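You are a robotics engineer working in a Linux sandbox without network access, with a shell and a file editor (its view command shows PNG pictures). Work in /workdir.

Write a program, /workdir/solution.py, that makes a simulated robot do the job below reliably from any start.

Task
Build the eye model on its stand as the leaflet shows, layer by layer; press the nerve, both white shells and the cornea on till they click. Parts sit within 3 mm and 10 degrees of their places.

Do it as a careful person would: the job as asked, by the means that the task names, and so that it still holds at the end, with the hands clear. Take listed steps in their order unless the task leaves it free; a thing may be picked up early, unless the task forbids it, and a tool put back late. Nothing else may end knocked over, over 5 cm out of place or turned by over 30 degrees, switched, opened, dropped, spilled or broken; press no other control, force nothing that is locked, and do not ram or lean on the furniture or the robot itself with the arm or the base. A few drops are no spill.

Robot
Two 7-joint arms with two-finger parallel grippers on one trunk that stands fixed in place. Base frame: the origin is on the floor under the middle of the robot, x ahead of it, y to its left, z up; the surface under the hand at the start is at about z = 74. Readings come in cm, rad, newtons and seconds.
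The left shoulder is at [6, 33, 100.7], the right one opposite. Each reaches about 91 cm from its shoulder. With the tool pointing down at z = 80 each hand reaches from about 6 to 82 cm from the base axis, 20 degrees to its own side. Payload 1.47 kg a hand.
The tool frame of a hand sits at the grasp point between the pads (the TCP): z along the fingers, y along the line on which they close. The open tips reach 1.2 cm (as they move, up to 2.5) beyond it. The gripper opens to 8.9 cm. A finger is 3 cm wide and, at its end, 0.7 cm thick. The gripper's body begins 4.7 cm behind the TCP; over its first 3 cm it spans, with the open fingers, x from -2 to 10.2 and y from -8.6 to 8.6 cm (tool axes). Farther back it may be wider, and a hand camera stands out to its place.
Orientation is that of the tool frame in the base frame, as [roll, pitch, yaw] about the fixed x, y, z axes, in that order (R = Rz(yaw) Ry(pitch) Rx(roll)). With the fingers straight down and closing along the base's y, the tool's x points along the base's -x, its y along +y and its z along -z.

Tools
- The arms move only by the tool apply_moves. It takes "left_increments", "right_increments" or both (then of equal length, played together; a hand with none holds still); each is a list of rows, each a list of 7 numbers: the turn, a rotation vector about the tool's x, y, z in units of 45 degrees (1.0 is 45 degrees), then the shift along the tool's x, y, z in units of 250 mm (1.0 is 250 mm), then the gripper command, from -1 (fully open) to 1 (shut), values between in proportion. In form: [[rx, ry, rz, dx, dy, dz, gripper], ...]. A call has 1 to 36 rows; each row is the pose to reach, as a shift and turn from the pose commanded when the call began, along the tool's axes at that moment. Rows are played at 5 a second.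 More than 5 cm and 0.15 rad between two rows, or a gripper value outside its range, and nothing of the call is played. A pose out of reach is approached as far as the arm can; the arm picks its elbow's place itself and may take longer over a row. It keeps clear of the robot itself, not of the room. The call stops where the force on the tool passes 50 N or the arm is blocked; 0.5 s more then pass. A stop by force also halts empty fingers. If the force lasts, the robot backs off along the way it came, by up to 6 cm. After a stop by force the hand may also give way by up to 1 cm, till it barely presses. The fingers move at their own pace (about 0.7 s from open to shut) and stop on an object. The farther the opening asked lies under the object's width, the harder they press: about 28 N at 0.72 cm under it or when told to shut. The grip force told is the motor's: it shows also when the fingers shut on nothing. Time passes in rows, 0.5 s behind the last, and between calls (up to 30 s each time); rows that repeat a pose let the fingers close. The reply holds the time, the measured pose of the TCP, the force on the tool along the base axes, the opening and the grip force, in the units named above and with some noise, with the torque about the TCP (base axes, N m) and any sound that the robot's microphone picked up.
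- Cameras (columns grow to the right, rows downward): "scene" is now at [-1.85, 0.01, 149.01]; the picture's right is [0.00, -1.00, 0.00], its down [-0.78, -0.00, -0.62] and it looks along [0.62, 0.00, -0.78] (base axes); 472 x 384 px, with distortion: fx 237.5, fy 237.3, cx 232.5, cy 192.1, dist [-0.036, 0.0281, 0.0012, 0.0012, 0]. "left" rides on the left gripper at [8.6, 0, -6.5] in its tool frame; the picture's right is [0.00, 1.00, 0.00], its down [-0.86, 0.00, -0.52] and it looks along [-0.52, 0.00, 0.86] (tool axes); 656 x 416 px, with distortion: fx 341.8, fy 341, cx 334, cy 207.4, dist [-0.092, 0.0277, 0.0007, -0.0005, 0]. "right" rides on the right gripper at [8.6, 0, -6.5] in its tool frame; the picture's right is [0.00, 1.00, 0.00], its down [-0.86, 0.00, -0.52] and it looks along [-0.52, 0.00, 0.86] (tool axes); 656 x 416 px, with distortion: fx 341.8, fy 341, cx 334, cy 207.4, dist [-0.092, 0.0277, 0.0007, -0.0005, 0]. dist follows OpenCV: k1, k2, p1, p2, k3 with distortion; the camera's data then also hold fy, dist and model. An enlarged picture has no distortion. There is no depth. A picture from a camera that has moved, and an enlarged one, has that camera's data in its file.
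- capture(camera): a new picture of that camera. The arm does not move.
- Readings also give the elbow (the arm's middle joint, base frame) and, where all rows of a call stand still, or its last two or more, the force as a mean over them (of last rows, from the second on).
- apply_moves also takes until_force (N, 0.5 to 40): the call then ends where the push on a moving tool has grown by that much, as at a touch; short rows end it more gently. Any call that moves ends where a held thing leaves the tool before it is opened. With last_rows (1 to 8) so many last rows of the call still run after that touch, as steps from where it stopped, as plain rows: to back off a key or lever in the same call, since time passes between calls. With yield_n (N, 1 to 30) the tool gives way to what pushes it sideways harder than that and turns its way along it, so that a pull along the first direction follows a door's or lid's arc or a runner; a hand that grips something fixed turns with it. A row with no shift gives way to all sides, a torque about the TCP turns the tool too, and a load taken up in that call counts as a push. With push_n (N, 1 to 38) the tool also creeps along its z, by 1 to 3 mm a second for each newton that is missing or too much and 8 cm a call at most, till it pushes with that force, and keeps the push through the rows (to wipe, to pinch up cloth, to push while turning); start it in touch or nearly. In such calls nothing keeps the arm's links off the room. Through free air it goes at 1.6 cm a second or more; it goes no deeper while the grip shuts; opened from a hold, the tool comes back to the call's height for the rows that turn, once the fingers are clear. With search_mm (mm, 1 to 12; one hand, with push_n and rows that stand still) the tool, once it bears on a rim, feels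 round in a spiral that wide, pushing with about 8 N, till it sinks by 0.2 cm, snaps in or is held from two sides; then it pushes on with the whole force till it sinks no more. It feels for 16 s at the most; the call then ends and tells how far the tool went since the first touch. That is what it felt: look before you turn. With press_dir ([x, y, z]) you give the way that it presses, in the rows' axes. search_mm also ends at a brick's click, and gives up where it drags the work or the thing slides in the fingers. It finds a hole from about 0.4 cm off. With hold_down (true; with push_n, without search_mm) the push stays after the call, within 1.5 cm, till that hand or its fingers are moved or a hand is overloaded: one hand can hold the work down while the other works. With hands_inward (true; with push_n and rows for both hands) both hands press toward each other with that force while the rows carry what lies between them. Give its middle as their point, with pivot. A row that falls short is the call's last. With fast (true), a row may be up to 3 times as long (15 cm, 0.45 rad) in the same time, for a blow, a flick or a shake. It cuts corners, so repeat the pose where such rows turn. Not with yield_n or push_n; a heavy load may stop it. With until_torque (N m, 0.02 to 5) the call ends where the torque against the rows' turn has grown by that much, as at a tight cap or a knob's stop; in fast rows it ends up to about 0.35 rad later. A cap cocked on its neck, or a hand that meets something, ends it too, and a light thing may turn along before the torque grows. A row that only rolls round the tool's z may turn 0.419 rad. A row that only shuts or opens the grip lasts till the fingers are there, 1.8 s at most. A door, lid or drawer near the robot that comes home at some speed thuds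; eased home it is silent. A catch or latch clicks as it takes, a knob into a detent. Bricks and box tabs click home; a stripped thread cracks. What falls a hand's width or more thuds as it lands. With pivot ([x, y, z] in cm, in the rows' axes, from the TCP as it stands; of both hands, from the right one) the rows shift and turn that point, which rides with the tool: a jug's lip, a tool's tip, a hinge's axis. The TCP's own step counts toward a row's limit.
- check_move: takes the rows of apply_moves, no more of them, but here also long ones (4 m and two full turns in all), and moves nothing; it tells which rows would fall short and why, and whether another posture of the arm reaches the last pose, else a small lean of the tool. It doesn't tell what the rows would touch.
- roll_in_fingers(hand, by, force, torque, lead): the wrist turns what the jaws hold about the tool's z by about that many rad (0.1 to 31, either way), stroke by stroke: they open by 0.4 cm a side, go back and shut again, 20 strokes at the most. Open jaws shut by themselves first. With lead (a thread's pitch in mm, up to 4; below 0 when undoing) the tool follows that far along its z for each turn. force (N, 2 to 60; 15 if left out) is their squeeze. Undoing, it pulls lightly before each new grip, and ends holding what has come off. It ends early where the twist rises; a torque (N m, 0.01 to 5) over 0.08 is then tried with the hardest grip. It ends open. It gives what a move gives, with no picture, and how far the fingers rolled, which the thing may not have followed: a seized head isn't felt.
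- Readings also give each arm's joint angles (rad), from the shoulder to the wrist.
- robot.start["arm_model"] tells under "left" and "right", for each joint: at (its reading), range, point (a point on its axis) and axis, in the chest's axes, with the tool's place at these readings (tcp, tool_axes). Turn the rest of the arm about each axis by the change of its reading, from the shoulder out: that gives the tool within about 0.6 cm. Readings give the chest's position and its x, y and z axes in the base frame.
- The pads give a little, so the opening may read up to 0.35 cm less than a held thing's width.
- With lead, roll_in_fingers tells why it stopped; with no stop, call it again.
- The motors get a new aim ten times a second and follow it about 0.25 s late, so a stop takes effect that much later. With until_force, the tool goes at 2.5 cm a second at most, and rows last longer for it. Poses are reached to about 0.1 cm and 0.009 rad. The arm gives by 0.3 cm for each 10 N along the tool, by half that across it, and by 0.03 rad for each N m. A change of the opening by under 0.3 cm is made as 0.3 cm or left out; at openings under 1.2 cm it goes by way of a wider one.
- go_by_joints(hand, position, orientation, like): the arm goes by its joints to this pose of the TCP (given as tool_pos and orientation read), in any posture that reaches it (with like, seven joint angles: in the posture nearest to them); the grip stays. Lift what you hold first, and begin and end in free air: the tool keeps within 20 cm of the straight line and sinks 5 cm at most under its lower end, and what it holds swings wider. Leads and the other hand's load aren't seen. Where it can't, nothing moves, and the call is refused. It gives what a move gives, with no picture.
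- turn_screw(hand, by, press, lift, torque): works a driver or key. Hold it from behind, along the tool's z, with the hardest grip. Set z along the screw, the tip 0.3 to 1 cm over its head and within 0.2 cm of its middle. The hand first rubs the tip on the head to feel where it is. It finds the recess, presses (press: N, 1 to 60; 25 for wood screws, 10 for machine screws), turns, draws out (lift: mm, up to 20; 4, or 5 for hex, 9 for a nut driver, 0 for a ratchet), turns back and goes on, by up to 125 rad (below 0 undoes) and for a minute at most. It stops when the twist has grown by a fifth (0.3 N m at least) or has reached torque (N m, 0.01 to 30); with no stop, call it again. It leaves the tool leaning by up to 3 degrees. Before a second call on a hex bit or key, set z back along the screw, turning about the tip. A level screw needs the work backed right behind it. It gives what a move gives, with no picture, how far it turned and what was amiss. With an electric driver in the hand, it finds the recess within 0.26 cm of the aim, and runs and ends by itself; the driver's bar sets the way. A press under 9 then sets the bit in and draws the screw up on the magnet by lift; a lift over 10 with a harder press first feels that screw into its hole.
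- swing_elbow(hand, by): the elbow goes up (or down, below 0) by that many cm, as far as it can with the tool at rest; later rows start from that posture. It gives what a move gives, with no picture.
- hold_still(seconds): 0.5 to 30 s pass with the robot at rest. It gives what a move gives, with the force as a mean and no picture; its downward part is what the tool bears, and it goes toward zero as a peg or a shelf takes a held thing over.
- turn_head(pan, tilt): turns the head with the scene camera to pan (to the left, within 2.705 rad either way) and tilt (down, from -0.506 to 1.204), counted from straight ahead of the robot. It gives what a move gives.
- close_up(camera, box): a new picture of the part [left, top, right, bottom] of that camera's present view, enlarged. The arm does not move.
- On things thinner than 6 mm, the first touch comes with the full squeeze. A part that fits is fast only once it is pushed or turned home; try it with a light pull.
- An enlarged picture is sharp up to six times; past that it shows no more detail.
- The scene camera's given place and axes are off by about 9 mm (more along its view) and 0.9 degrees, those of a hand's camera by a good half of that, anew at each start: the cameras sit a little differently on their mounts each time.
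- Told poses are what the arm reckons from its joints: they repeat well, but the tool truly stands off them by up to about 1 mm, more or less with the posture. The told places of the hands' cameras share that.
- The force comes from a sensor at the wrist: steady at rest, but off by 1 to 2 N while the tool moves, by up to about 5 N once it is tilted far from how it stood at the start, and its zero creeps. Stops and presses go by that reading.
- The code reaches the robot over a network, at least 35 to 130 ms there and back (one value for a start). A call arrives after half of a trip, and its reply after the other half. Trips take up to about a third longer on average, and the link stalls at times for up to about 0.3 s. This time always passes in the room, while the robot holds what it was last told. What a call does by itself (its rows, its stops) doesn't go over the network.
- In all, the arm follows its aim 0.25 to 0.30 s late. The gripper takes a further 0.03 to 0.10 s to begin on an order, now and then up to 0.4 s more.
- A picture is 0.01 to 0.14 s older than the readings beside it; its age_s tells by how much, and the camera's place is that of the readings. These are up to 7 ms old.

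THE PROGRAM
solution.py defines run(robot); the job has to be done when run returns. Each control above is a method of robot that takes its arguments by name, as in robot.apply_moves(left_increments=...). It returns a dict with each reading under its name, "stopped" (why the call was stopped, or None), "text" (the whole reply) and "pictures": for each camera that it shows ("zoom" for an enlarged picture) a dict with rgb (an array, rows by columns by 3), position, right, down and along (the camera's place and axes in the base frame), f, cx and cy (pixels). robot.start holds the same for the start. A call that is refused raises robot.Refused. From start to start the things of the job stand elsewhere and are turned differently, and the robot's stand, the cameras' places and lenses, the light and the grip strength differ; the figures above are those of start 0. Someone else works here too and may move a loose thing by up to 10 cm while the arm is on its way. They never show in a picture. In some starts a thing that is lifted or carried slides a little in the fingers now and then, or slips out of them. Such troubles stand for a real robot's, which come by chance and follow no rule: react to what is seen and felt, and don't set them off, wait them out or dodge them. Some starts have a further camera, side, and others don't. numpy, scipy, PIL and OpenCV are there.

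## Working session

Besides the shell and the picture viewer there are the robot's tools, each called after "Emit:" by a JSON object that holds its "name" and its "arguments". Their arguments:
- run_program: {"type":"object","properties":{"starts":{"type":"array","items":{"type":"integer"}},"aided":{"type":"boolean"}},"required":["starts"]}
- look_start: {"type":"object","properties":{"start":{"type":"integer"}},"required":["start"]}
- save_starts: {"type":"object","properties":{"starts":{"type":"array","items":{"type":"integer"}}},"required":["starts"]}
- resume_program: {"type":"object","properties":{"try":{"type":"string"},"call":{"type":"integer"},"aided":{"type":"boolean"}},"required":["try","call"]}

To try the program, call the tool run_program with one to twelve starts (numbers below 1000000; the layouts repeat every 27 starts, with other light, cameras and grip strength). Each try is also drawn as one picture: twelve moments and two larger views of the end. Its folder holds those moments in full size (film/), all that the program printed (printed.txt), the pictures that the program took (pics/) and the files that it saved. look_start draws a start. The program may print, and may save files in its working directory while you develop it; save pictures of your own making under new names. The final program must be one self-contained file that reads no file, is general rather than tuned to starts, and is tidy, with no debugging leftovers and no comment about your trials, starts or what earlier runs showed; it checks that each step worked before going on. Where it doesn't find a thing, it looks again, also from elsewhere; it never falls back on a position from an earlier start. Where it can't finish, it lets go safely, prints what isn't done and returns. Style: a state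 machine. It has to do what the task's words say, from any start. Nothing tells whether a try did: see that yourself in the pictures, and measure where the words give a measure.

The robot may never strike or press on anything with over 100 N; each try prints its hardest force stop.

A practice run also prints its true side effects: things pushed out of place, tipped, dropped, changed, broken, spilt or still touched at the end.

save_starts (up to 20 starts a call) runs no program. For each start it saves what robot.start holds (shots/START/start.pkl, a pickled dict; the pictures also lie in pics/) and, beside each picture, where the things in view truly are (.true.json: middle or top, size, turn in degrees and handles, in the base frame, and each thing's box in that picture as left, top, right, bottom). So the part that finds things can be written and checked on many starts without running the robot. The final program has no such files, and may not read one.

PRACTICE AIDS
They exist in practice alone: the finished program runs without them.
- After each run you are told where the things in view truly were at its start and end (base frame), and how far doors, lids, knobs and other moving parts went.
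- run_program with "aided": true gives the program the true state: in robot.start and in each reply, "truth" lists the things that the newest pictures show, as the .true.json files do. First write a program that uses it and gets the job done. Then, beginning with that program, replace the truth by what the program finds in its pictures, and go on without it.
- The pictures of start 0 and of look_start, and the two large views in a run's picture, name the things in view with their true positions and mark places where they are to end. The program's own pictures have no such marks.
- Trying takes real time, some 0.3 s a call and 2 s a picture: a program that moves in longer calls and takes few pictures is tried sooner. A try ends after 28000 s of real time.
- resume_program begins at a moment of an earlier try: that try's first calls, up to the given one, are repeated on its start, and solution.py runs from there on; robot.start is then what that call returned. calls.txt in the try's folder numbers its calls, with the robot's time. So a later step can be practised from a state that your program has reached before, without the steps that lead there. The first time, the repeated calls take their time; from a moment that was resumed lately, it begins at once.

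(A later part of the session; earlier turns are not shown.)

```bash
cd /workdir && sed -n 1,420p solution.py
```

```text
"""Builds the eye model on its stand.

The hand cameras find the stand and the parts by fitting their known shapes to the edges in the pictures.
A state machine (Job) then takes the parts in the leaflet's order. It measures each one from close by, picks it up,
measures it again in the fingers, lowers it into its seat, presses it till it clicks if it is one that does,
and looks at how it sits before it turns to the next.
"""

import collections
import copy
import functools
import heapq
import itertools

import cv2
import numpy as np
from numpy.lib.stride_tricks import sliding_window_view
from scipy.spatial.transform import Rotation

# ---------------------------------------------------------------- geometry (cm, base frame)

X, Y, UP = np.eye(3)
HANDS = ("left", "right")


def vec(*values):
    return np.array(values, float)


def norm(v):
    return float(np.linalg.norm(v))


def unit(v):
    return v / np.maximum(np.linalg.norm(v, axis=-1, keepdims=True), 1e-12)


def rotation(rotvec):
    return cv2.Rodrigues(np.asarray(rotvec, float))[0]


def rotvec(matrix):
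    return Rotation.from_matrix(matrix).as_rotvec()


def turn(axis, degrees):
    return rotation(unit(axis) * np.radians(degrees))


def angle(a, b):
    return float(np.degrees(np.arccos(np.clip(unit(a) @ unit(b), -1, 1))))


def square_to(v, axis):
    """The unit vector along what is left of v across the axis."""
    rest = v - axis * (v @ axis)
    if norm(rest) < 1e-6:
        rest = np.cross(axis, X if abs(axis[0]) < 0.9 else Y)
    return unit(rest)


def swing(a, b):
    """The least rotation that takes direction a to direction b."""
    return turn(np.cross(a, square_to(b, a)), angle(a, b))


def frame_on(axis, towards=X):
    """Axes (as columns) with z along the axis and x on the given side."""
    x = square_to(towards, axis)
    return np.column_stack([x, np.cross(axis, x), axis])


def level(v):
    return vec(v[0], v[1], 0)


def heading(v):
    return float(np.degrees(np.arctan2(v[1], v[0])))


def grid(*ranges):
    return np.stack(np.meshgrid(*ranges, indexing="ij"), -1)


class Pose:
    """A frame: its origin and its axes as columns. With @ it places points, frames and bodies."""

    def __init__(self, at=(0, 0, 0), axes=np.eye(3)):
        self.at, self.axes = np.array(at, float), np.array(axes, float)

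    def __matmul__(self, other):
        if isinstance(other, np.ndarray):
            return self.at + other @ self.axes.T
        return other.placed(self)

    def placed(self, frame):
        return Pose(frame @ self.at, frame.axes @ self.axes)

    def inverse(self):
        return Pose(-self.at @ self.axes, self.axes.T)

    def shifted(self, by):
        return Pose(self.at + by, self.axes)

    def turned(self, rotate, about):
        return Pose(about + rotate @ (self.at - about), rotate @ self.axes)


# ---------------------------------------------------------------- shapes of the kit

ARC, SOFT = "arc", "soft"


class Shape:
    """A body of revolution. Its section is a run of (radius, height) corners, along the bottom
    outward, then up and back in. ARC joins two corners by a sphere about the axis; a corner
    after SOFT shows no edge."""

    CELL = 0.02

    def __init__(self, *section):
        self.rims, self.cones, self.spheres, outline = [], [], [], []
        arc = soft = False
        for item in section:
            if item in (ARC, SOFT):
                arc, soft = arc or item == ARC, soft or item == SOFT
                continue
            r, z = item
            if outline:
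                r0, z0 = outline[-1]
                if arc:
                    middle = (r * r + z * z - r0 * r0 - z0 * z0) / (2 * (z - z0))
                    radius = np.hypot(r, z - middle)
                    if z > z0:
                        self.spheres.append((radius, middle, z0, z))
                    steps = np.linspace(np.arctan2(z0 - middle, r0), np.arctan2(z - middle, r), 16)
                    outline += [(radius * np.cos(a), middle + radius * np.sin(a)) for a in steps[1:-1]]
                elif z > z0:
                    self.cones.append((r0, z0, r, z))
            if r > 0 and not soft:
                self.rims.append((r, z))
            outline.append((r, z))
            arc = soft = False
        self._measure([np.array(outline)])

    def _measure(self, outlines):
        """Finds the sizes, and the signed distance from the surface (negative inside) over radius and height."""
        corners = np.vstack(outlines)
        self.radius, self.height = corners.max(0)
        widest = corners[corners[:, 0] > self.radius - 0.03, 1]
        self.waist = (widest.min() + widest.max()) / 2
        self.outline = corners - (0, self.height / 2)
        self.reach = float(np.hypot(*self.outline.T).max())
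        self.spacing = 0.1 + self.radius / 50
        size = int((self.reach + 0.5) / self.CELL)
        mask = np.zeros((2 * size + 1, 2 * size + 1), np.uint8)
        for outline, side in itertools.product(outlines, (1, -1)):
            polygon = (outline - (0, self.height / 2)) * (side, 1) / self.CELL + size
            cv2.fillPoly(mask, [np.round(polygon * 16).astype(np.int32)], 1, shift=4)
        outside = cv2.distanceTransform(1 - mask, cv2.DIST_L2, 5)
        self.depth = (outside - cv2.distanceTransform(mask, cv2.DIST_L2, 5))[:, size:] * self.CELL

    def distance(self, r, z):
        """Signed distance of points given by radius and by height over the middle."""
        size = self.depth.shape[1] - 1
        edge = size * self.CELL
        r_in, z_in = np.minimum(r, edge), np.clip(z, -edge, edge)
        near = self.depth[(z_in / self.CELL + size + 0.5).astype(int), (r_in / self.CELL + 0.5).astype(int)]
        return np.where((r > edge) | (np.abs(z) > edge), np.maximum(near, np.hypot(r, z) - self.reach), near)

    def edges(self, eye, spacing):
        """Points and tangents of the rims and outlines, in own axes, for an eye at (x, 0, z)."""
        points, tangents, low = [], [], vec(0, 0, self.height / 2)
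        eye = eye + low

        def circle(centre, radius, u, v):
            a = np.linspace(0, 2 * np.pi, max(8, int(2 * np.pi * radius / spacing)), endpoint=False)[:, None]
            return centre + radius * (np.cos(a) * u + np.sin(a) * v), np.cos(a) * v - np.sin(a) * u

        for r, z in self.rims:
            p, t = circle(UP * z, r, X, Y)
            points.append(p)
            tangents.append(t)
        for radius, middle, z0, z1 in self.spheres:
            sight = eye - UP * middle
            sine = min(radius / norm(sight), 0.99)
            p, t = circle(UP * middle + unit(sight) * radius * sine, radius * np.sqrt(1 - sine ** 2),
                          Y, np.cross(unit(sight), Y))
            keep = (p[:, 2] > z0) & (p[:, 2] < z1)
            points.append(p[keep])
            tangents.append(t[keep])
        for r0, z0, r1, z1 in self.cones:
            cosine = (r0 + (r1 - r0) * (eye[2] - z0) / (z1 - z0)) / max(eye[0], 1e-6)
            count = int(np.hypot(r1 - r0, z1 - z0) / spacing)
            if abs(cosine) < 1 and count:
                for side in (-1, 1):
                    out = vec(cosine, side * np.sqrt(1 - cosine ** 2), 0)
                    a, b = out * r0 + UP * z0, out * r1 + UP * z1
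                    points.append(a + (b - a) * (np.arange(count)[:, None] + 0.5) / count)
                    tangents.append(np.tile(unit(b - a), (count, 1)))
        return np.vstack(points) - low, np.vstack(tangents)


class Stack(Shape):
    """Shapes on one axis, each given by its name and the height of its bottom. Glass hides, but shows no edges."""

    def __init__(self, layers):
        shown = [(SHAPES[name], z) for name, z in layers if name not in GLASS]
        self.rims = [(r, z0 + z) for shape, z in shown for r, z0 in shape.rims]
        self.cones = [(r0, z0 + z, r1, z1 + z) for shape, z in shown for r0, z0, r1, z1 in shape.cones]
        self.spheres = [(r, middle + z, z0 + z, z1 + z) for shape, z in shown for r, middle, z0, z1 in shape.spheres]
        self._measure([SHAPES[name].outline + (0, SHAPES[name].height / 2 + z) for name, z in layers])


SHAPES = {
    "stand": Shape((0, 0), (5.55, 0), (5.55, 0.97), SOFT, (5.3, 1.2), SOFT, (1.31, 1.2), (1.3, 2.4), (0.63, 2.4),
                   SOFT, (0.53, 2.27), SOFT, (0.53, 1.2), (0, 1.2)),
    "nerve": Shape((0, 0), (0.41, 0), SOFT, (0.5, 0.09), (0.5, 1.1), (0.775, 1.09), SOFT, (0.79, 1.12), SOFT, (0.79, 3.95),
                   (0.74, 4.01), SOFT, (0.4, 4.03),
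                   SOFT, (0.4, 4.53), (0.33, 4.61), (0, 4.61)),
    "back shell": Shape((0, 0), (0.42, 0), (0.95, 0), (0.95, 0.61), ARC, (2.95, 3.4), (2.655, 3.4), ARC, SOFT, (1.1, 1.05),
                        (0, 1.05)),
    "choroid": Shape((0, 0), (1.11, 0), ARC, SOFT, (2.595, 2.35), (2.6, 2.665), (2.378, 2.715), SOFT, (2.37, 2.35),
                     ARC, SOFT, (1.1, 0.3), (0, 0.3)),
    "retina": Shape((0, 0), (1.03, 0), ARC, SOFT, (2.295, 2.05), (2.295, 2.665), (2.056, 2.725), SOFT, (2.06, 2.05),
                    ARC, SOFT, (1.0, 0.3), (0, 0.3)),
    "vitreous": Shape((0, 0), SOFT, (0.9, 0), ARC, (1.7, 2.75), SOFT, (1.1, 2.75), ARC, (0, 2.5)),
    "lens": Shape((0, 0), ARC, (1.055, 0.26), (1.055, 0.66), ARC, (0, 0.93)),
    "ring": Shape((1.1, 0), (1.73, 0), (1.73, 0.9), (1.49, 0.9), (1.46, 0.65), (1.1, 0.65)),
    "iris": Shape((0.51, 0), (1.378, 0), (1.378, 0.4), (0.51, 0.4)),
    "front shell": Shape((2.655, 0), (2.955, 0), ARC, (1.345, 2.63), (1.35, 2.3), ARC, SOFT, (2.655, 0)),
    "cornea": Shape((0, 0), (1.28, 0), SOFT, (1.31, 0.3), (1.457, 0.3), (1.457, 0.7), ARC, (0, 1.36)),
}
GLASS = {"vitreous": 0.4, "cornea": -0.17}  # how far over its middle the middle of its outline lies
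REVERSIBLE = ("lens", "iris")


class Body:
    """A shape somewhere: the middle of its height and the direction of its top."""

    def __init__(self, name, centre, axis=UP):
        self.name, self.shape = name, SHAPES[name]
        self.centre, self.axis = np.array(centre, float), unit(np.array(axis, float))
        self.support = self.merit = 0.0

    def placed(self, frame):
        return Body(self.name, frame @ self.centre, frame.axes @ self.axis)

    def at_height(self, z):
        """The point of the axis that lies z over the body's bottom."""
        return self.centre + self.axis * (z - self.shape.height / 2)

    def tilt(self):
        return angle(self.axis, UP)

    def lowest(self):
        r, z = self.shape.outline.T
        return self.centre[2] + float(np.min(z * self.axis[2] - r * np.hypot(*self.axis[:2])))

    def surface(self):
        """Some points all over the body."""
        r, z = self.shape.outline.T
        spins = np.exp(2j * np.pi * np.arange(12) / 12)[:, None] * r
        return self.centre + np.dstack([spins.real, spins.imag, z + 0 * spins.real]).reshape(-1, 3) @ frame_on(self.axis).T

    def distance(self, points):
        offset = points - self.centre
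        z = offset @ self.axis
        return self.shape.distance(np.sqrt(np.maximum((offset ** 2).sum(-1) - z * z, 0)), z)

    def hides(self, points, eye, margin=0.0):
        """Which of the points the body covers for that eye."""
        rays = unit(eye - points)
        nearest = ((self.centre - points) * rays).sum(1, keepdims=True)
        steps = nearest + np.arange(-self.shape.reach, self.shape.reach, 0.1)
        gap = self.distance(points[:, None] + steps[..., None] * rays[:, None])
        return ((gap < margin - 0.03) & (steps > 0.05)).any(1)

    def edges(self, eye, spacing):
        """Points and tangents of the edges that the eye sees, and which of them outline tinted glass.
        Edges that lie behind each other count once. The cornea's inner ones are lost in reflections."""
        axes = frame_on(self.axis, eye - self.centre)
        points, tangents = self.shape.edges((eye - self.centre) @ axes, spacing)
        points, tangents = self.centre + points @ axes.T, tangents @ axes.T
        across = unit(np.cross(tangents, points - eye))
        outward = np.sign(((points - self.centre) * across).sum(1, keepdims=True))
        outline = ((across * outward) @ (points - eye).T).max(1) < 0.02
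        seen = np.abs((tangents * unit(points - eye)).sum(1)) < 0.9
        seen &= outline if self.name == "cornea" else ~self.hides(points, eye)
        cells = unit(points - eye) @ frame_on(unit(self.centre - eye))[:, :2] * norm(self.centre - eye) / (0.6 * spacing)
        seen = np.flatnonzero(seen)
        seen = seen[np.unique(np.round(cells[seen]) @ (1, 1j), return_index=True)[1]]
        return points[seen], (tangents * outward)[seen], (outline & (self.name in GLASS))[seen]


# ---------------------------------------------------------------- pictures

CAMERA = Pose((8.6, 0, -6.5), np.column_stack([Y, unit(vec(-0.8564, 0, -0.5163)), unit(vec(-0.5163, 0, 0.8564))]))
WIDEST = 8.88
PAD = 1.5  # half of a finger's width
GLASS_TINT = vec(-5.0, 3.5, 1.5)  # weights on log red, green and blue


def tip_depth(opening):
    """How far the fingertips reach beyond the TCP; they swing on an arc."""
    return np.sqrt(30.25 - (opening / 2 - 0.9) ** 2) - 3.0


def finger_thickness(behind_tip):
    return np.interp(behind_tip, (0, 1.0, 2.2, 3.8, 6.0), (0.7, 0.75, 1.35, 1.5, 3.5))


class Camera:
    """Where a hand's camera sits in the frame of the fingers, and what it shows for the bare table."""

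    def __init__(self):
        self.mount = CAMERA
        self.white = None
        self.calibrated = False


class View:
    """A picture, with the pose and the opening of the hand that took it, and what it holds in the way."""

    def __init__(self, picture, camera, opening, held=None):
        u, _, vt = np.linalg.svd(np.column_stack([picture["right"], picture["down"], picture["along"]]))
        self.tool = Pose(picture["position"], u @ vt) @ CAMERA.inverse()
        self.camera, self.opening, self.held, self.maps = camera, opening, held, {}
        self.focal = vec(picture["f"], picture.get("fy", picture["f"]))
        self.middle = vec(picture["cx"], picture["cy"])
        self.lens = picture.get("dist")
        self.image = cv2.GaussianBlur(picture["rgb"].astype(np.float32), (0, 0), 0.7) + 14
        self.size = vec(*self.image.shape[1::-1])

    @property
    def eye(self):
        return self.tool @ self.camera.mount.at

    def pixel_at(self, point):
        """The width of a pixel, in cm, at that point."""
        return norm(point - self.eye) / self.focal[0]

    def project(self, points):
        seen = (self.tool @ self.camera.mount).inverse() @ points
        flat = np.clip(seen[..., :2] / np.maximum(seen[..., 2:], 0.1), -3, 3)
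        if self.lens is not None:
            k1, k2, p1, p2 = self.lens[:4]
            r2, xy = (flat ** 2).sum(-1, keepdims=True), flat[..., :1] * flat[..., 1:]
            skew = 2 * xy * (p1, p2) + (r2 + 2 * flat ** 2) * (p2, p1)
            flat = flat * (1 + k1 * r2 + k2 * r2 ** 2) + skew
        return flat * self.focal + self.middle

    def sample(self, points):
        """The colours at a two-dimensional array of points."""
        pixels = self.project(points).astype(np.float32)
        return cv2.remap(self.image, pixels, None, cv2.INTER_LINEAR, borderMode=cv2.BORDER_REPLICATE)

    def frames(self, points):
        pixels = self.project(points)
        return ((pixels > 2) & (pixels < self.size - 3)).all(-1)

    def shows(self, points, margin=0.1):
        """Which points are in the picture and not behind a finger."""
        eye = self.camera.mount.at
        rays = self.tool.inverse() @ points - eye
        clear = self.frames(points)
        if self.held:
            clear &= np.linalg.norm(np.cross(unit(rays), self.held.centre - eye), axis=-1) > self.held.shape.reach
        for x in np.linspace(-PAD - margin, PAD + margin, 7):
            part = (x - eye[0]) / np.minimum(rays[..., 0], -1e-6)
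            out = np.abs(eye[1] + part * rays[..., 1]) - self.opening / 2
            behind = tip_depth(self.opening) - eye[2] - part * rays[..., 2]
            clear &= ~((part < 1) & (behind > -margin) & (out > -margin) & (out < finger_thickness(behind) + margin))
        return clear

    def find_edges(self, points, tangents, tinted, reach):
        """For each point of a model: the direction across its edge, how far off the picture has it, and how clearly."""
        across = unit(np.cross(tangents, points - self.eye))
        pixel = self.pixel_at(points.mean(0))
        reach = max(reach, 3 * pixel)
        steps = np.linspace(-reach, reach, 2 * int(min(reach / pixel, 16)) + 5)
        line = points[:, None] + steps[:, None] * across[:, None]
        side = tangents[:, None] * max(0.03, pixel)
        profile = sum(self.sample(line + k * side) for k in (-1, 0, 1))
        profile /= profile.mean(1, keepdims=True)
        rise = np.linalg.norm(profile[:, :-2] - profile[:, 2:], axis=2)
        if np.any(tinted):
            tint = cv2.GaussianBlur(np.log(profile) @ GLASS_TINT, (5, 1), 0.8)
            rise[tinted] = np.maximum(tint[:, :-2] - tint[:, 2:], 0)[tinted]
        peaks = (rise[:, 1:-1] >= rise[:, 2:]) & (rise[:, 1:-1] > rise[:, :-2])
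        merit = peaks * rise[:, 1:-1] * np.exp(-2 * (steps[2:-2] / reach) ** 2)
        best, each = merit.argmax(1), np.arange(len(points))
        before, top, after = (rise[each, best + k] for k in range(3))
        between = np.clip(0.5 * (before - after) / np.minimum(before - 2 * top + after, -1e-9), -1, 1)
        clearness = (merit.max(1) > 0) * top ** 2 / (top ** 2 + 0.07 ** 2)
        return across, steps[best + 2] + between * (steps[1] - steps[0]), clearness


# ---------------------------------------------------------------- measuring things in pictures

FINE = (0.25, 0.2, 0.15, 0.1, 0.08, 0.08)

# Edges of the wide-open fingers, as pairs of end points; the other finger is their mirror image.
FINGER_EDGES = np.array([
    [(-1.512, 4.46, -2.4), (-1.512, 4.46, 0.8)],
    [(-1.2, 4.53, 1.2), (1.1, 4.53, 1.2)],
    [(1.6, 5.14, -0.2), (1.6, 5.14, 0.9)],
    [(1.513, 4.75, 1.037), (1.513, 5.0, 1.037)],
    [(0.87, 5.77, -2.6), (0.87, 5.77, -1.0)]])


def finger_edges():
    points, tangents = [], []
    for start, end in np.concatenate([FINGER_EDGES, FINGER_EDGES * (1, -1, 1)]):
        count = int(norm(end - start) / 0.08)
        points.append(np.linspace(start, end, count))
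        tangents.append(np.tile(unit(end - start), (count, 1)))
    return np.vstack(points), np.vstack(tangents)
```

```bash
cd /workdir && sed -n 420,1000p solution.py
```

```text
def seen_edges(body, view, others):
    points, tangents, tinted = body.edges(view.eye, body.shape.spacing)
    seen = view.shows(points)
    for other in others:
        if norm(np.cross(other.centre - view.eye, unit(body.centre - view.eye))) < body.shape.reach + other.shape.reach:
            seen &= ~other.hides(points, view.eye, 0.04)
    return points[seen], tangents[seen], tinted[seen]


def share_seen(body, view, others=()):
    """How much of the body's edges the picture shows past the fingers and the other bodies."""
    return len(seen_edges(body, view, others)[0]) / len(body.edges(view.eye, body.shape.spacing)[0])


def fit(body, views, others=(), reaches=FINE, slack=(1.0, 30.0)):
    """Moves the body till its edges lie on those of the pictures. The slack (cm, degrees) says how far
    the first guess may be off. The result tells how much of its edges was found (support, 0 to 1)."""
    guess, drifts = body, np.zeros((len(views), 3))
    unsure = [0.0001 * norm(view.eye - body.centre) ** 2 if len(views) > 1 else 1e-4 for view in views]
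    prior = 1 / np.repeat([slack[0], np.radians(slack[1]), *unsure], 3) ** 2
    for reach in reaches:
        normal = np.diag(prior)
        wish = prior * np.concatenate([guess.centre - body.centre, np.cross(body.axis, guess.axis), -drifts.ravel()])
        found = []
        for k, view in enumerate(views):
            points, tangents, tinted = seen_edges(body, view, others)
            if len(points) < 8:
                continue
            across, miss, clearness = view.find_edges(points + drifts[k], tangents, tinted, reach)
            noise = max(0.02, 0.4 * view.pixel_at(body.centre))
            slopes = np.zeros((len(points), len(prior)))
            slopes[:, :6] = np.hstack([across, np.cross(points - body.centre, across)])
            slopes[:, 6 + 3 * k:9 + 3 * k] = across
            weighted = slopes.T * clearness / (1 + (miss / max(reach / 4, noise)) ** 2) / (2 * noise) ** 2
            normal += weighted @ slopes
            wish += weighted @ miss
            found.append(clearness * np.exp(-0.5 * (miss / (1.5 * noise)) ** 2))
        step = np.linalg.solve(normal, wish)
        body = Body(body.name, body.centre + step[:3], rotation(step[3:6]) @ body.axis)
        drifts += step[6:].reshape(-1, 3)
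    found = np.concatenate(found or [[0.0]])
    body.support, body.merit = float(found.mean()), float((found - 0.3).sum())
    return body


def share_in_view(body, view):
    return float(view.shows(facing_grid(view, body.centre, 0.7 * body.shape.reach, 0.35 * body.shape.reach)[0]).mean())


def facing_grid(view, centre, half, cell):
    """A square of points round the centre that faces the camera, and its two axes."""
    axes = frame_on(unit(view.eye - centre))[:, :2].T
    steps = np.arange(-round(half / cell), round(half / cell) + 1) * cell
    return centre + grid(steps, steps) @ axes, axes


class Patch:
    """A piece of a picture round a point, turned to face the camera, in which a shape is searched."""

    TURNS = 24

    def __init__(self, view, name, near, leeway):
        shape = SHAPES[name]
        self.name, self.near, self.eye, self.templates = name, near, view.eye, {}
        self.towards, self.cell = unit(view.eye - near), 0.045 + shape.radius / 70
        points, self.axes = facing_grid(view, near, shape.reach * 1.25 + leeway + 0.2, self.cell)
        image = cv2.resize(view.sample(cv2.resize(points, None, fx=2, fy=2)), points.shape[:2], interpolation=cv2.INTER_AREA)
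        maps = np.where(view.shows(points), self._edge_maps(np.log(image), name in GLASS) - 0.3, 0)
        self.span, self.middle = int(leeway / self.cell), len(points) // 2
        self.windows = sliding_window_view(maps.astype(np.float32), (2 * self.span + 1,) * 2, axis=(1, 2))

    def _edge_maps(self, image, with_tint):
        """For each direction, how near each pixel is to an edge across it; then the same for tint that ends there."""
        rows, columns = np.gradient(cv2.GaussianBlur(image, (0, 0), 0.7), axis=(0, 1))
        turns = np.arange(self.TURNS) * 2 * np.pi / self.TURNS
        slopes = [(rows * np.cos(a) + columns * np.sin(a), columns * np.cos(a) - rows * np.sin(a)) for a in turns]
        rises = [np.linalg.norm(across, axis=2) - 1.3 * np.linalg.norm(along, axis=2)
                 for across, along in slopes[:self.TURNS // 2]] * 2
        if with_tint:
            rises += [-across @ GLASS_TINT - 1.3 * np.abs(along @ GLASS_TINT) for across, along in slopes]
        rises = np.maximum(rises, 0).astype(np.float32) ** 2
        return np.array([cv2.GaussianBlur(rise / (rise + 0.04 ** 2), (0, 0), 0.7) for rise in rises])

    def _template(self, polar):
        if polar not in self.templates:
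            axis = self.towards * np.cos(np.radians(polar)) + self.axes[0] * np.sin(np.radians(polar))
            points, tangents, tinted = Body(self.name, self.near, axis).edges(self.eye, 2.5 * self.cell)
            nearness = norm(self.eye - self.near) / ((self.eye - points) @ self.towards)
            self.templates[polar] = ((points - self.near) @ self.axes.T @ (1, 1j) * nearness / self.cell,
                                     np.angle(np.cross(tangents, points - self.eye) @ self.axes.T @ (1, 1j)), tinted)
        return self.templates[polar]

    def match(self, axis):
        """The best score of the shape with this axis, and a point on the ray through its middle."""
        spots, normals, tinted = self._template(3 * round(angle(axis, self.towards) / 3))
        spin = np.angle(self.axes @ axis @ (1, 1j))
        spots = spots * np.exp(1j * spin) + (self.middle - self.span + 0.5) * (1 + 1j)
        kinds = np.round((normals + spin) * self.TURNS / (2 * np.pi)).astype(int) % self.TURNS + self.TURNS * tinted
        score = self.windows[kinds, spots.real.astype(int), spots.imag.astype(int)].sum(0)
        best = np.unravel_index(score.argmax(), score.shape)
        return score[best], self.near + (np.array(best) - self.span) * self.cell @ self.axes


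def directions_near(axis, degrees, step=9.0):
    axes, found = frame_on(axis), []
    for polar in np.radians(np.arange(0, degrees + 0.1, step)):
        spins = np.linspace(0, 2 * np.pi, int(360 / step * np.sin(polar)) + 2)[:-1]
        found += [axes @ vec(np.sin(polar) * np.cos(a), np.sin(polar) * np.sin(a), np.cos(polar)) for a in spins]
    return found


def search(guess, views, leeway, degrees, others=()):
    """The pose that explains the pictures best, among all shifts and tilts round the guess."""
    views = [view for view in views if share_in_view(guess, view) > (0.35 if len(views) > 1 else 0.05)]
    patches = [Patch(view, guess.name, guess.centre, leeway) for view in views]

    def ranked(axes):
        results = []
        for axis in axes:
            normal, wish, total = np.eye(3) * 0.005, guess.centre * 0.005, 0
            for patch in patches:
                score, point = patch.match(axis)
                ray = unit(point - patch.eye)
                off_ray = np.eye(3) - np.outer(ray, ray)
                normal, wish, total = normal + off_ray, wish + off_ray @ point, total + score
            results.append((total, Body(guess.name, np.linalg.solve(normal, wish), axis)))
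        return [body for _, body in sorted(results, key=lambda result: -result[0])]

    def best_fit(starts):
        fits = [fit(body, views, others, (0.15, 0.15, 0.12, 0.1, 0.08), (0.4, 8 if degrees else 0.1)) for body in starts]
        return max(fits, key=lambda body: body.merit - abs(body.merit) * angle(body.axis, guess.axis) / (4 * degrees + 9))

    tilted = []
    for body in ranked(directions_near(guess.axis, min(degrees, 90) if guess.name in REVERSIBLE else degrees)):
        apart = all(angle(body.axis, other.axis) > 14 for other in tilted)
        turned_over = body.tilt() > 140 and all(other.tilt() <= 140 for other in tilted)
        if degrees and (len(tilted) < 3 and apart or turned_over):
            tilted.append(body)
    best = best_fit([guess, *ranked([guess.axis]), *(ranked(directions_near(body.axis, 6, 3))[0] for body in tilted)])
    if 0.3 < best.support < 0.75:  # it may have settled on neighbouring edges
        best = best_fit(best.placed(Pose(0.17 * way)) for way in (0 * X, X, Y, -X, -Y))
    if best.name in REVERSIBLE and best.axis @ guess.axis < 0:
        best.axis = -best.axis
    if best.name == "vitreous" and all((view.eye - best.centre) @ best.axis < 2 for view in views):
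        # With its flat top out of sight it is a plain ball: either it lies on that top, or it is held as before.
        best = turned(best, -UP if degrees == 180 else guess.axis, views, others)
    return best


def glint(body, view):
    """How much the brightest small spot near the body's middle stands out."""
    points = facing_grid(view, body.centre, 0.9, 0.03)[0]
    spots = cv2.morphologyEx(np.log(view.sample(points)).mean(2), cv2.MORPH_TOPHAT, np.ones((11, 11)))
    return spots[np.linalg.norm(points - body.centre, axis=2) < 0.6].max()


def turned(body, axis, views, others=()):
    """A glass part with this axis instead, and with about the same outline."""
    return fit(Body(body.name, body.centre + GLASS[body.name] * (body.axis - axis), axis), views, others, slack=(0.4, 1))


def right_way_up(body, views, others):
    """Glass parts have much the same outline either way up. But from close by only the upright
    vitreous body shows the rim of its flat top, and only the cornea's dome mirrors the lamps."""
    if body.name == "vitreous":
        ball = turned(body, -UP, views, others)
        return ball if ball.support > body.support + 0.08 else body
    if body.name == "cornea" and abs(body.axis[2]) > 0.9:
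        dome_up = max(glint(body, view) for view in views) > 0.13
        return body if dome_up == (body.axis[2] > 0) else turned(body, -body.axis, views, others)
    return body


def calibrate(camera, finger_views, body=None, body_views=(), reaches=FINE):
    """Finds the camera's mount from the fingers and from a body that stood still for several views."""
    fingers = finger_edges()
    prior = 1 / np.concatenate([[0.6] * 3, [0.015] * 3, [1.0] * 3, [0.005] * 3, [0.012] * 3 * len(body_views)]) ** 2
    for reach in reaches:
        normal, wish = np.diag(prior), np.zeros(len(prior))
        wish[:6] = prior[:6] * np.concatenate([CAMERA.at - camera.mount.at, rotvec(CAMERA.axes @ camera.mount.axes.T)])
        for k, view in enumerate([*body_views, *finger_views]):
            on_body = k < len(body_views)
            if on_body:
                points, tangents, _ = seen_edges(body, view, ())
            else:
                points, tangents = view.tool @ fingers[0], fingers[1] @ view.tool.axes.T
            if len(points) < 8:
                continue
            across, miss, clearness = view.find_edges(points, tangents, False, reach)
            slopes = np.zeros((len(points), len(prior)))
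            slopes[:, :6] = -np.hstack([across @ view.tool.axes, np.cross(points - view.eye, across) @ view.tool.axes])
            if on_body:
                slopes[:, 6:12] = np.hstack([across, np.cross(points - body.centre, across)])
                slopes[:, 12 + 3 * k:15 + 3 * k] = across
            weighted = slopes.T * clearness ** 2 / (1 + (miss / max(reach / 5, 0.015)) ** 2) / 0.03 ** 2
            normal += weighted @ slopes
            wish += weighted @ miss
        step = np.linalg.solve(normal, wish)
        camera.mount = Pose(camera.mount.at + step[:3], rotation(step[3:6]) @ camera.mount.axes)
        if body_views:
            body = Body(body.name, body.centre + step[6:9], body.axis)
    return body


def calibrate_roughly(camera, views):
    """Tries all small shifts of the camera for the one that puts the fingers on edges of the pictures."""
    points, tangents = finger_edges()
    across = unit(np.cross(tangents, points - CAMERA.at)) * 0.06
    camera.mount = CAMERA
    for cell in (0.12, 0.04):
        steps = np.arange(-12, 13) * cell if cell > 0.1 else np.arange(-3, 4) * cell
        shifts = grid(steps, steps, steps * 1.2).reshape(-1, 3) @ CAMERA.axes.T
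        spots, score = points[::4] - shifts[:, None], 0
        for view in views:
            one, other = (view.sample(view.tool @ (spots + side * across[::4])) for side in (1, -1))
            score = score + np.tanh(2 * np.abs(np.log(one / other).mean(2))).sum(1)
        camera.mount = camera.mount.shifted(shifts[score.argmax()])
    calibrate(camera, views, reaches=(0.2, 0.15, 0.12, 0.1))


# ---------------------------------------------------------------- finding things on the table

CELL = 0.25
MAP = grid(np.arange(25, 100, CELL), np.arange(-65, 65, CELL))

# Ranges of log(red / green), log(green / blue) and log brightness, each relative to the bare table.
WHITE, CLEAR = ((-0.09, 0.18), (-0.07, 0.14), (-0.2, 9)), ((-0.28, 0.01), (-0.19, 0.04), (-0.35, 9))
COLOURS = {
    "stand": ((-0.1, 0.15), (-0.2, 0.1), (-9, -0.7)),
    "nerve": ((-0.05, 0.33), (0.45, 9), (-1.2, 9)),
    "back shell": WHITE,
    "choroid": ((0.25, 9), (-0.15, 0.2), (-9, -0.65)),
    "retina": ((0.35, 9), (0.28, 9), (-1.6, 9)),
    "vitreous": CLEAR,
    "lens": ((-0.08, 0.22), (-0.06, 0.45), (0.1, 9)),
    "ring": ((0.25, 9), (-0.3, 0.1), (-0.9, 9)),
    "iris": ((-9, -0.2), (-9, -0.12), (-1.5, 9)),
    "front shell": WHITE,
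    "cornea": CLEAR,
    "board": ((-0.12, 0.1), (-0.16, 0.05), (-9, -0.32)),
}

BOARD = vec(9.5, 8.5, 0.8)  # half length, half width, thickness
# What stands on the left and on the right board: place, outer radius, inner radius and height.
FIXTURES = (
    ((4.9, 4.2, 0.4, 0, 0.6), (-4.75, 4.2, 1.05, 0, 0.8), (-6.2, -4.5, 0.88, 0.5, 1.1), (-1.0, -4.5, 0.8, 0, 0.8),
     (4.95, -4.5, 1.97, 1.65, 0.25)),
    ((5.5, 4.5, 1.87, 1.55, 0.25), (-0.55, 4.5, 1.74, 1.4, 0.25), (-6.2, 4.5, 0.5, 0, 0.8), (-5.5, -4.5, 1.64, 1.35, 0.25)))


def map_points(z):
    return np.dstack([MAP, np.full(MAP.shape[:2], z)])


def map_index(points):
    index = np.round((points[..., :2] - MAP[0, 0]) / CELL).astype(int)
    return tuple(np.moveaxis(np.clip(index, 0, np.array(MAP.shape[:2]) - 1), -1, 0))


def disc(radius):
    return cv2.getStructuringElement(cv2.MORPH_ELLIPSE, (2 * int(radius / CELL) + 1,) * 2)


def inside(area):
    """How far each place of the map lies within the area."""
    return CELL * cv2.distanceTransform(area.astype(np.uint8), cv2.DIST_L2, 5)


def distances(point):
    return np.linalg.norm(MAP - point[:2], axis=2)


def table_colour(views, table):
    """The log colour of the near part of the table, most of which is bare."""
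    points, near = map_points(table), (MAP[..., 0] < 65) & (np.abs(MAP[..., 1]) < 40)
    return np.median(np.log(np.vstack([view.sample(points)[view.shows(points) & near] for view in views])), 0)


def hues(view, points):
    colour = np.log(view.sample(points)) - view.camera.white
    return colour @ np.array([[1, 0, 1 / 3], [-1, 1, 1 / 3], [0, -1, 1 / 3]])


def from_above(view, z):
    """The map as the view shows it if all lay at height z: its hues, where it is covered, and where it is bare
< truncated lines 287-298 >
... 30 and hue[labels == k, 2].mean() > -0.35]
        view.maps[z] = hue, covered, np.isin(labels, table)
    return view.maps[z]


def likeness(name, hue):
    low, high = np.array(COLOURS[name], np.float32).T
    return np.clip(0.5 + np.minimum(hue - low, high - hue) / (0.06, 0.06, 0.25), 0, 1).prod(-1)


def colour_map(name, views, z):
    """For each place of the map, the share of the views covering it that show this colour."""
    maps = [from_above(view, z) for view in views]
    count = sum(covered.astype(np.float32) for _, covered, _ in maps)
    total = sum(likeness(name, hue) * (covered & ~bare) for hue, covered, bare in maps)
    return (total / np.maximum(count, 1)).astype(np.float32)


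def bare_map(views, z):
    return np.any([from_above(view, z)[2] for view in views], 0)


def candidates(name, views, table, likely=1.0):
    """Places where a blot has the colour and the size of the part, best first."""
    shape, z = SHAPES[name], table + (1.2 if name == "stand" else 2.0)
    alike = colour_map(name, views, z)
    radius = max(shape.radius, 1.2)
    inner, outer = (cv2.filter2D(alike, -1, disc(r).astype(np.float32)) for r in (radius, shape.reach + 2))
    score = inner / disc(radius).sum() - (outer - inner) / (disc(shape.reach + 2).sum() - disc(radius).sum())
    score *= likely
    found = []
    while len(found) < 7 and score.max() > 0.12:
        place = MAP[np.unravel_index(score.argmax(), score.shape)]
        found.append(vec(*place, z))
        score[distances(place) < shape.reach + 1] = 0
    return found


def fit_board(pose, views):
    """Moves the board till its outline lies on edges of the pictures."""
    for reach in (1.5, 1.2, 0.9, 0.6, 0.4, 0.3):
        normal, wish = np.diag([1.0, 1.0, 100.0]), np.zeros(3)
        for view, (k, sign) in itertools.product(views, itertools.product((0, 1), (1, -1))):
            out, along = sign * pose.axes[:, k], pose.axes[:, 1 - k]
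            middle = pose.at + out * BOARD[k]
            middle -= UP * BOARD[2] * ((view.eye - middle) @ out > 0)
            points = middle + np.linspace(-0.9, 0.9, 21)[:, None] * along * BOARD[1 - k]
            points = points[view.shows(points, 0.3)]
            if len(points):
                across, miss, clearness = view.find_edges(points, np.tile(along, (len(points), 1)), False, reach)
                slopes = np.column_stack([across[:, :2], np.cross(points - pose.at, across)[:, 2]])
                weighted = slopes.T * clearness / (1 + (3 * miss / reach) ** 2) / 0.3 ** 2
                normal, wish = normal + weighted @ slopes, wish + weighted @ miss
        step = np.linalg.solve(normal, wish)
        pose = Pose(pose.at + level(step), rotation(UP * step[2]) @ pose.axes)
    return pose


def find_boards(views, table, foot):
    """The dark boards on either side of the stand's foot, each as its pose and its fixtures."""
    dark = colour_map("board", views, table + 0.6)
    steps = grid(*[np.arange(-56, 57) * CELL] * 2)
    yaws, scores = np.arange(-42, 43, 3), []
    for yaw in yaws:
        out = (np.abs(steps @ turn(UP, yaw)[:2, :2]) - BOARD[:2]).max(2)
        band = -np.sign(out) * np.clip(1.5 - np.abs(out), 0, 1)
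        pattern = band / np.abs(band).sum() + 0.4 * (out < 0) / (out < 0).sum()
        scores.append(cv2.filter2D(dark, -1, pattern.astype(np.float32)))
    scores, boards = np.array(scores), []
    while len(boards) < 2 and scores.max() > 0.33:
        k, *index = np.unravel_index(scores.argmax(), scores.shape)
        place = vec(*MAP[tuple(index)], table + BOARD[2])
        scores[:, distances(place) < 16] = 0
        boards.append((fit_board(Pose(place, turn(UP, yaws[k])), views), FIXTURES[int(place[1] < foot[1])]))
    return boards


def heights_of_the_rest(bare, from_kit):
    """How high things are taken to be where the map shows neither table nor kit, as two maps. What hides all
    behind it, as the leaflet does, rises steeply. What has table behind it is low, or a shadow if next to the kit."""
    known = cv2.morphologyEx((bare | (from_kit < 1)).astype(np.uint8), cv2.MORPH_CLOSE, disc(1.5)) > 0
    last = np.where(known, MAP[..., 0], 0).max(0).astype(np.float32)
    last = np.maximum(cv2.morphologyEx(last[None], cv2.MORPH_CLOSE, np.ones((1, int(10 / CELL) | 1)))[0], 50)
    tall, low = MAP[..., 0] > last, ~known & (from_kit > 3.5) & (MAP[..., 0] > 42)
    return np.minimum(2.75 * inside(tall), 27), np.minimum(2.75 * inside(low), 7.5)


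# ---------------------------------------------------------------- what is where

class Part:
    """How a part is handled. Its bottom ends at seat over the table, centred on the guide. The pads pinch it
    at height pinch and reach past that by one of the bites. It may be let go as high as drop over its seat.
    It is pressed down at height press_at, with the fingers press_opening apart. Let go on the table,
    it rights itself from tilts of up to safe_tilt."""

    def __init__(self, name, guide, seat, pinch, bites, drop, press_at, press_opening, safe_tilt, clicks=False):
        self.name, self.guide, self.seat, self.pinch, self.bites, self.drop = name, guide, seat, pinch, bites, drop
        self.press_at, self.press_opening, self.safe_tilt, self.clicks = press_at, press_opening, safe_tilt, clicks
        self.shape = SHAPES[name]
        self.width = 2 * self.shape.radius


PARTS = (
    Part("nerve", "stand", 1.36, 3.2, (0.75, 0.55, 0.4), 0.0, 4.61, 0.0, 0, clicks=True),
    Part("back shell", "nerve", 5.38, 3.35, (1.0, 0.6), 0.0, 1.33, 0.0, 102, clicks=True),
    Part("choroid", "back shell", 6.44, 2.5, (0.35,), 0.6, 2.7, 4.3, 106),
    Part("retina", "back shell", 6.74, 2.45, (0.35,), 0.6, 2.7, 3.7, 106),
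    Part("vitreous", "back shell", 7.01, 1.85, (0.25,), 1.1, 2.75, 2.2, 112),
    Part("lens", "back shell", 9.51, 0.5, (0.25,), 0.3, 0.93, 0.0, 72),
    Part("ring", "lens", 9.8, 0.6, (0.4, 0.25), 0.2, 0.9, 2.5, 72),
    Part("iris", "ring", 10.5, 0.25, (0.2,), 0.4, 0.4, 0.0, 72),
    Part("front shell", "back shell", 8.78, 0.3, (0.15,), 0.1, 2.63, 2.0, 62, clicks=True),
    Part("cornea", "front shell", 11.09, 0.55, (0.2,), 0.1, 1.36, 0.0, 72, clicks=True),
)
NERVE = PARTS[0]
SHAPES.update({f"model {count}": Stack([("stand", 0)] + [(part.name, part.seat) for part in PARTS[:count]])
               for count in range(len(PARTS) + 1)})
RELAY_COST = 25.0  # the cost of putting a part down to take it anew; it grows each time that is done
# Parts of a clear colour are looked for first, so that the white and the glassy ones aren't mistaken for them.
PLAINEST_FIRST = ("nerve", "choroid", "retina", "iris", "ring", "front shell", "back shell", "vitreous", "lens", "cornea")


class Scene:
    """The table, the boards, the stand with what is built on it, the loose parts, and the height of all else."""

    def __init__(self):
        self.table, self.foot, self.done, self.relay_cost = 74.0, None, 0, RELAY_COST
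        self.boards, self.loose, self.doubts = [], {}, []
        self.heights = np.zeros(MAP.shape[:2])
        self.bare = self.in_front = np.zeros(MAP.shape[:2], bool)

    def on_stand(self, name, height=0.0):
        return Body(name, self.foot + UP * (height + SHAPES[name].height / 2))

    def seat(self, part):
        return self.on_stand(part.name, part.seat)

    def guide(self, part):
        return next(body for body in self.built() if body.name == part.guide)

    def model(self):
        return self.on_stand(f"model {self.done}")

    def built(self):
        return [] if self.foot is None else [self.on_stand("stand"), *map(self.seat, PARTS[:self.done])]

    def others(self, name=None):
        return [body for body in (*self.built(), *self.loose.values()) if body.name != name]

    def is_on_model(self, body):
        return norm(level(body.centre - self.foot)) < 2.5

    def room(self, points, without=None):
        """How far the nearest of the points is from anything but the part named."""
        height = self.heights[map_index(points)]
        over = points[:, 2] - self.table - height
        room = np.where(height > 0, over / 2, over).min()
        for pose, fixtures in self.boards:
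            local = pose.inverse() @ points[points[:, 2] < self.table + 5]
            if len(local):
                out = np.abs(local[:, :2]) - BOARD[:2]
                room = min(room, np.maximum(out.max(1), local[:, 2]).min())
                for x, y, outer, inner, top in fixtures:
                    r = np.hypot(local[:, 0] - x, local[:, 1] - y)
                    room = min(room, np.maximum(np.maximum(r - outer, inner - r) - 0.2, local[:, 2] - top).min())
        for body in ([] if self.foot is None else [self.model()]) + list(self.loose.values()):
            near = points[((points - body.centre) ** 2).sum(1) < (body.shape.reach + 3) ** 2]
            if len(near) and body.name != without:
                room = min(room, body.distance(near).min())
        return float(min(room, 3.0))

    def chart(self, views):
        """Maps the bare table and the height of what is neither table nor kit."""
        bare, points = bare_map(views, self.table), map_points(self.table)
        gaps = [(np.abs((pose.inverse() @ points)[..., :2]) - BOARD[:2]).max(2) for pose, _ in self.boards]
        from_kit = np.min(gaps + [distances(body.centre) - body.shape.reach for body in self.others()], 0)
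        tall, low = heights_of_the_rest(bare, from_kit)
        self.heights, self.in_front = np.maximum(tall, low), tall < 3
        self.bare = bare & (from_kit > 0) & (np.abs(MAP[..., 1]) < 40)

    def shun(self, body, leeway):
        """Marks all places as taken to which the body may have been moved."""
        near = distances(body.centre) < body.shape.radius + leeway
        self.heights, self.bare = np.maximum(self.heights, near * body.shape.height), self.bare & ~near

    def find_model(self, views):
        """Looks for the stand all over the table; tells whether it was found."""
        name, best = f"model {self.done}", 0.45
        for place in candidates("stand", views, self.table):
            found = search(Body(name, level(place) + UP * (self.table + SHAPES[name].height / 2)), views, 2.0, 0)
            if found.support > best and abs(found.lowest() - self.table) < 2.5:
                best, self.foot = found.support, found.at_height(0)
            if best > 0.6:
                break
        return best > 0.45

    def track_model(self, views, others=()):
        """Brings the model's place up to date; tells whether it is still about there."""
        found = search(self.model(), views, 1.0, 0, others)
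        if found.support > 0.4:
            self.foot = found.at_height(0)
        return found.support > 0.4

    def credit(self, body, views):
        """How much speaks for a fitted part, from 0 to 1: its edges, how fully it is seen, its colour,
        its being upright, and its not reaching into the table or the model."""
        shown, shares = [0.0], []
        for view in views:
            shown.append(share_seen(body, view, [] if self.is_on_model(body) else [self.model()]))
            if shown[-1] > 0.55:
                points = facing_grid(view, body.centre, 0.7 * body.shape.radius, 0.1)[0]
                shares.append(likeness(body.name, cv2.blur(hues(view, points), (3, 3))).mean())
        looks = body.support * min(max(shown) / 0.8, 1) * min(2 * np.mean(shares or [0]), 1)
        off_model = (self.model().distance(body.surface()) > -0.45).mean() ** 3
        return looks * (1 - body.tilt() / 600) * np.clip(1.8 + body.lowest() - self.table, 0, 1) * off_model

    def may_be_printed(self, body, views):
        """Whether the body's middle is seen only against something tall, as the pictures on the leaflet are."""
        rays = [body.centre - view.eye for view in views if view.shows(body.centre)]
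        return not any(self.in_front[map_index(body.centre + ray * (self.table - body.centre[2]) / ray[2])] for ray in rays)

    def find_parts(self, views, names):
        """Looks for the parts all over the table. A far place counts for less, as does one that has proved wrong.
        The boards' thicker pegs look like the lens."""
        pegs = [Body("lens", pose @ vec(x, y, 0)) for pose, fixtures in self.boards
                for x, y, radius, _, _ in fixtures if 0.7 < radius < 1.2]
        likely = self.in_front * np.clip(1.7 - distances(self.foot) / 50, 0.4, 1)
        for name in sorted(names, key=PLAINEST_FIRST.index):
            places = candidates(name, views, self.table, likely)
            if self.done < len(PARTS) and name == PARTS[self.done].name:
                places.append(self.seat(PARTS[self.done]).centre)
            best = 0.25
            for place in places:
                body = search(Body(name, place), views, 1.2 + SHAPES[name].radius / 2.2, 180)
                if name == "vitreous" and body.lowest() < self.table - 0.7:
                    body = max(body, turned(body, -UP, views), key=lambda one: self.credit(one, views))
                away = norm(level(body.centre - self.foot))
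                taken = away > 1 and any(
                    norm(level(other.centre - body.centre)) < 0.8 * max(other.shape.radius, body.shape.radius)
                    for other in self.others("stand") if other.name != name)
                doubts = sum(doubt.name == name and norm(doubt.centre - body.centre) < 1.5 for doubt in self.doubts + pegs)
                doubts += 2 * (away > 1 and self.may_be_printed(body, views))
                worth = self.credit(body, views) * 0.7 ** doubts * min(1.2 - away / 150, 1)
                if worth > best and not taken:
                    best, self.loose[name] = worth, body
                if best > 0.7:
                    break


# ---------------------------------------------------------------- the hands

FINGERS_DOWN = np.diag([-1.0, 1.0, -1.0])
TIDY_POSTURE = [0.1, -0.3, 0.0, 2.2, 0.0, 1.2, -2.6]


def tool_axes(yaw, lean=0.0):
    """Fingers down with the camera towards the robot, turned by yaw; a lean lowers the camera."""
    return turn(UP, yaw) @ FINGERS_DOWN @ turn(Y, -lean)


class Slipped(Exception):
    """What a hand held has left its fingers."""


class Stuck(Exception):
    """An arm has met something, or finds no way on from where it is."""


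class Link:
    """The robot's controls. It keeps the newest readings, and whether a click was heard."""

    def __init__(self, robot):
        self.robot, self.readings, self.clicked = robot, robot.start, False

    def call(self, control, **arguments):
        reply = getattr(self.robot, control)(**arguments)
        self.clicked |= any(word in str(reply.get("heard")) for word in ("snap", "click"))
        if "left_tool_pos" in reply:
            self.readings = reply
        return reply


class Hand:
    """One arm. Poses are those of the fingers, as the hand's camera reports them. What it holds is in its own frame."""
```

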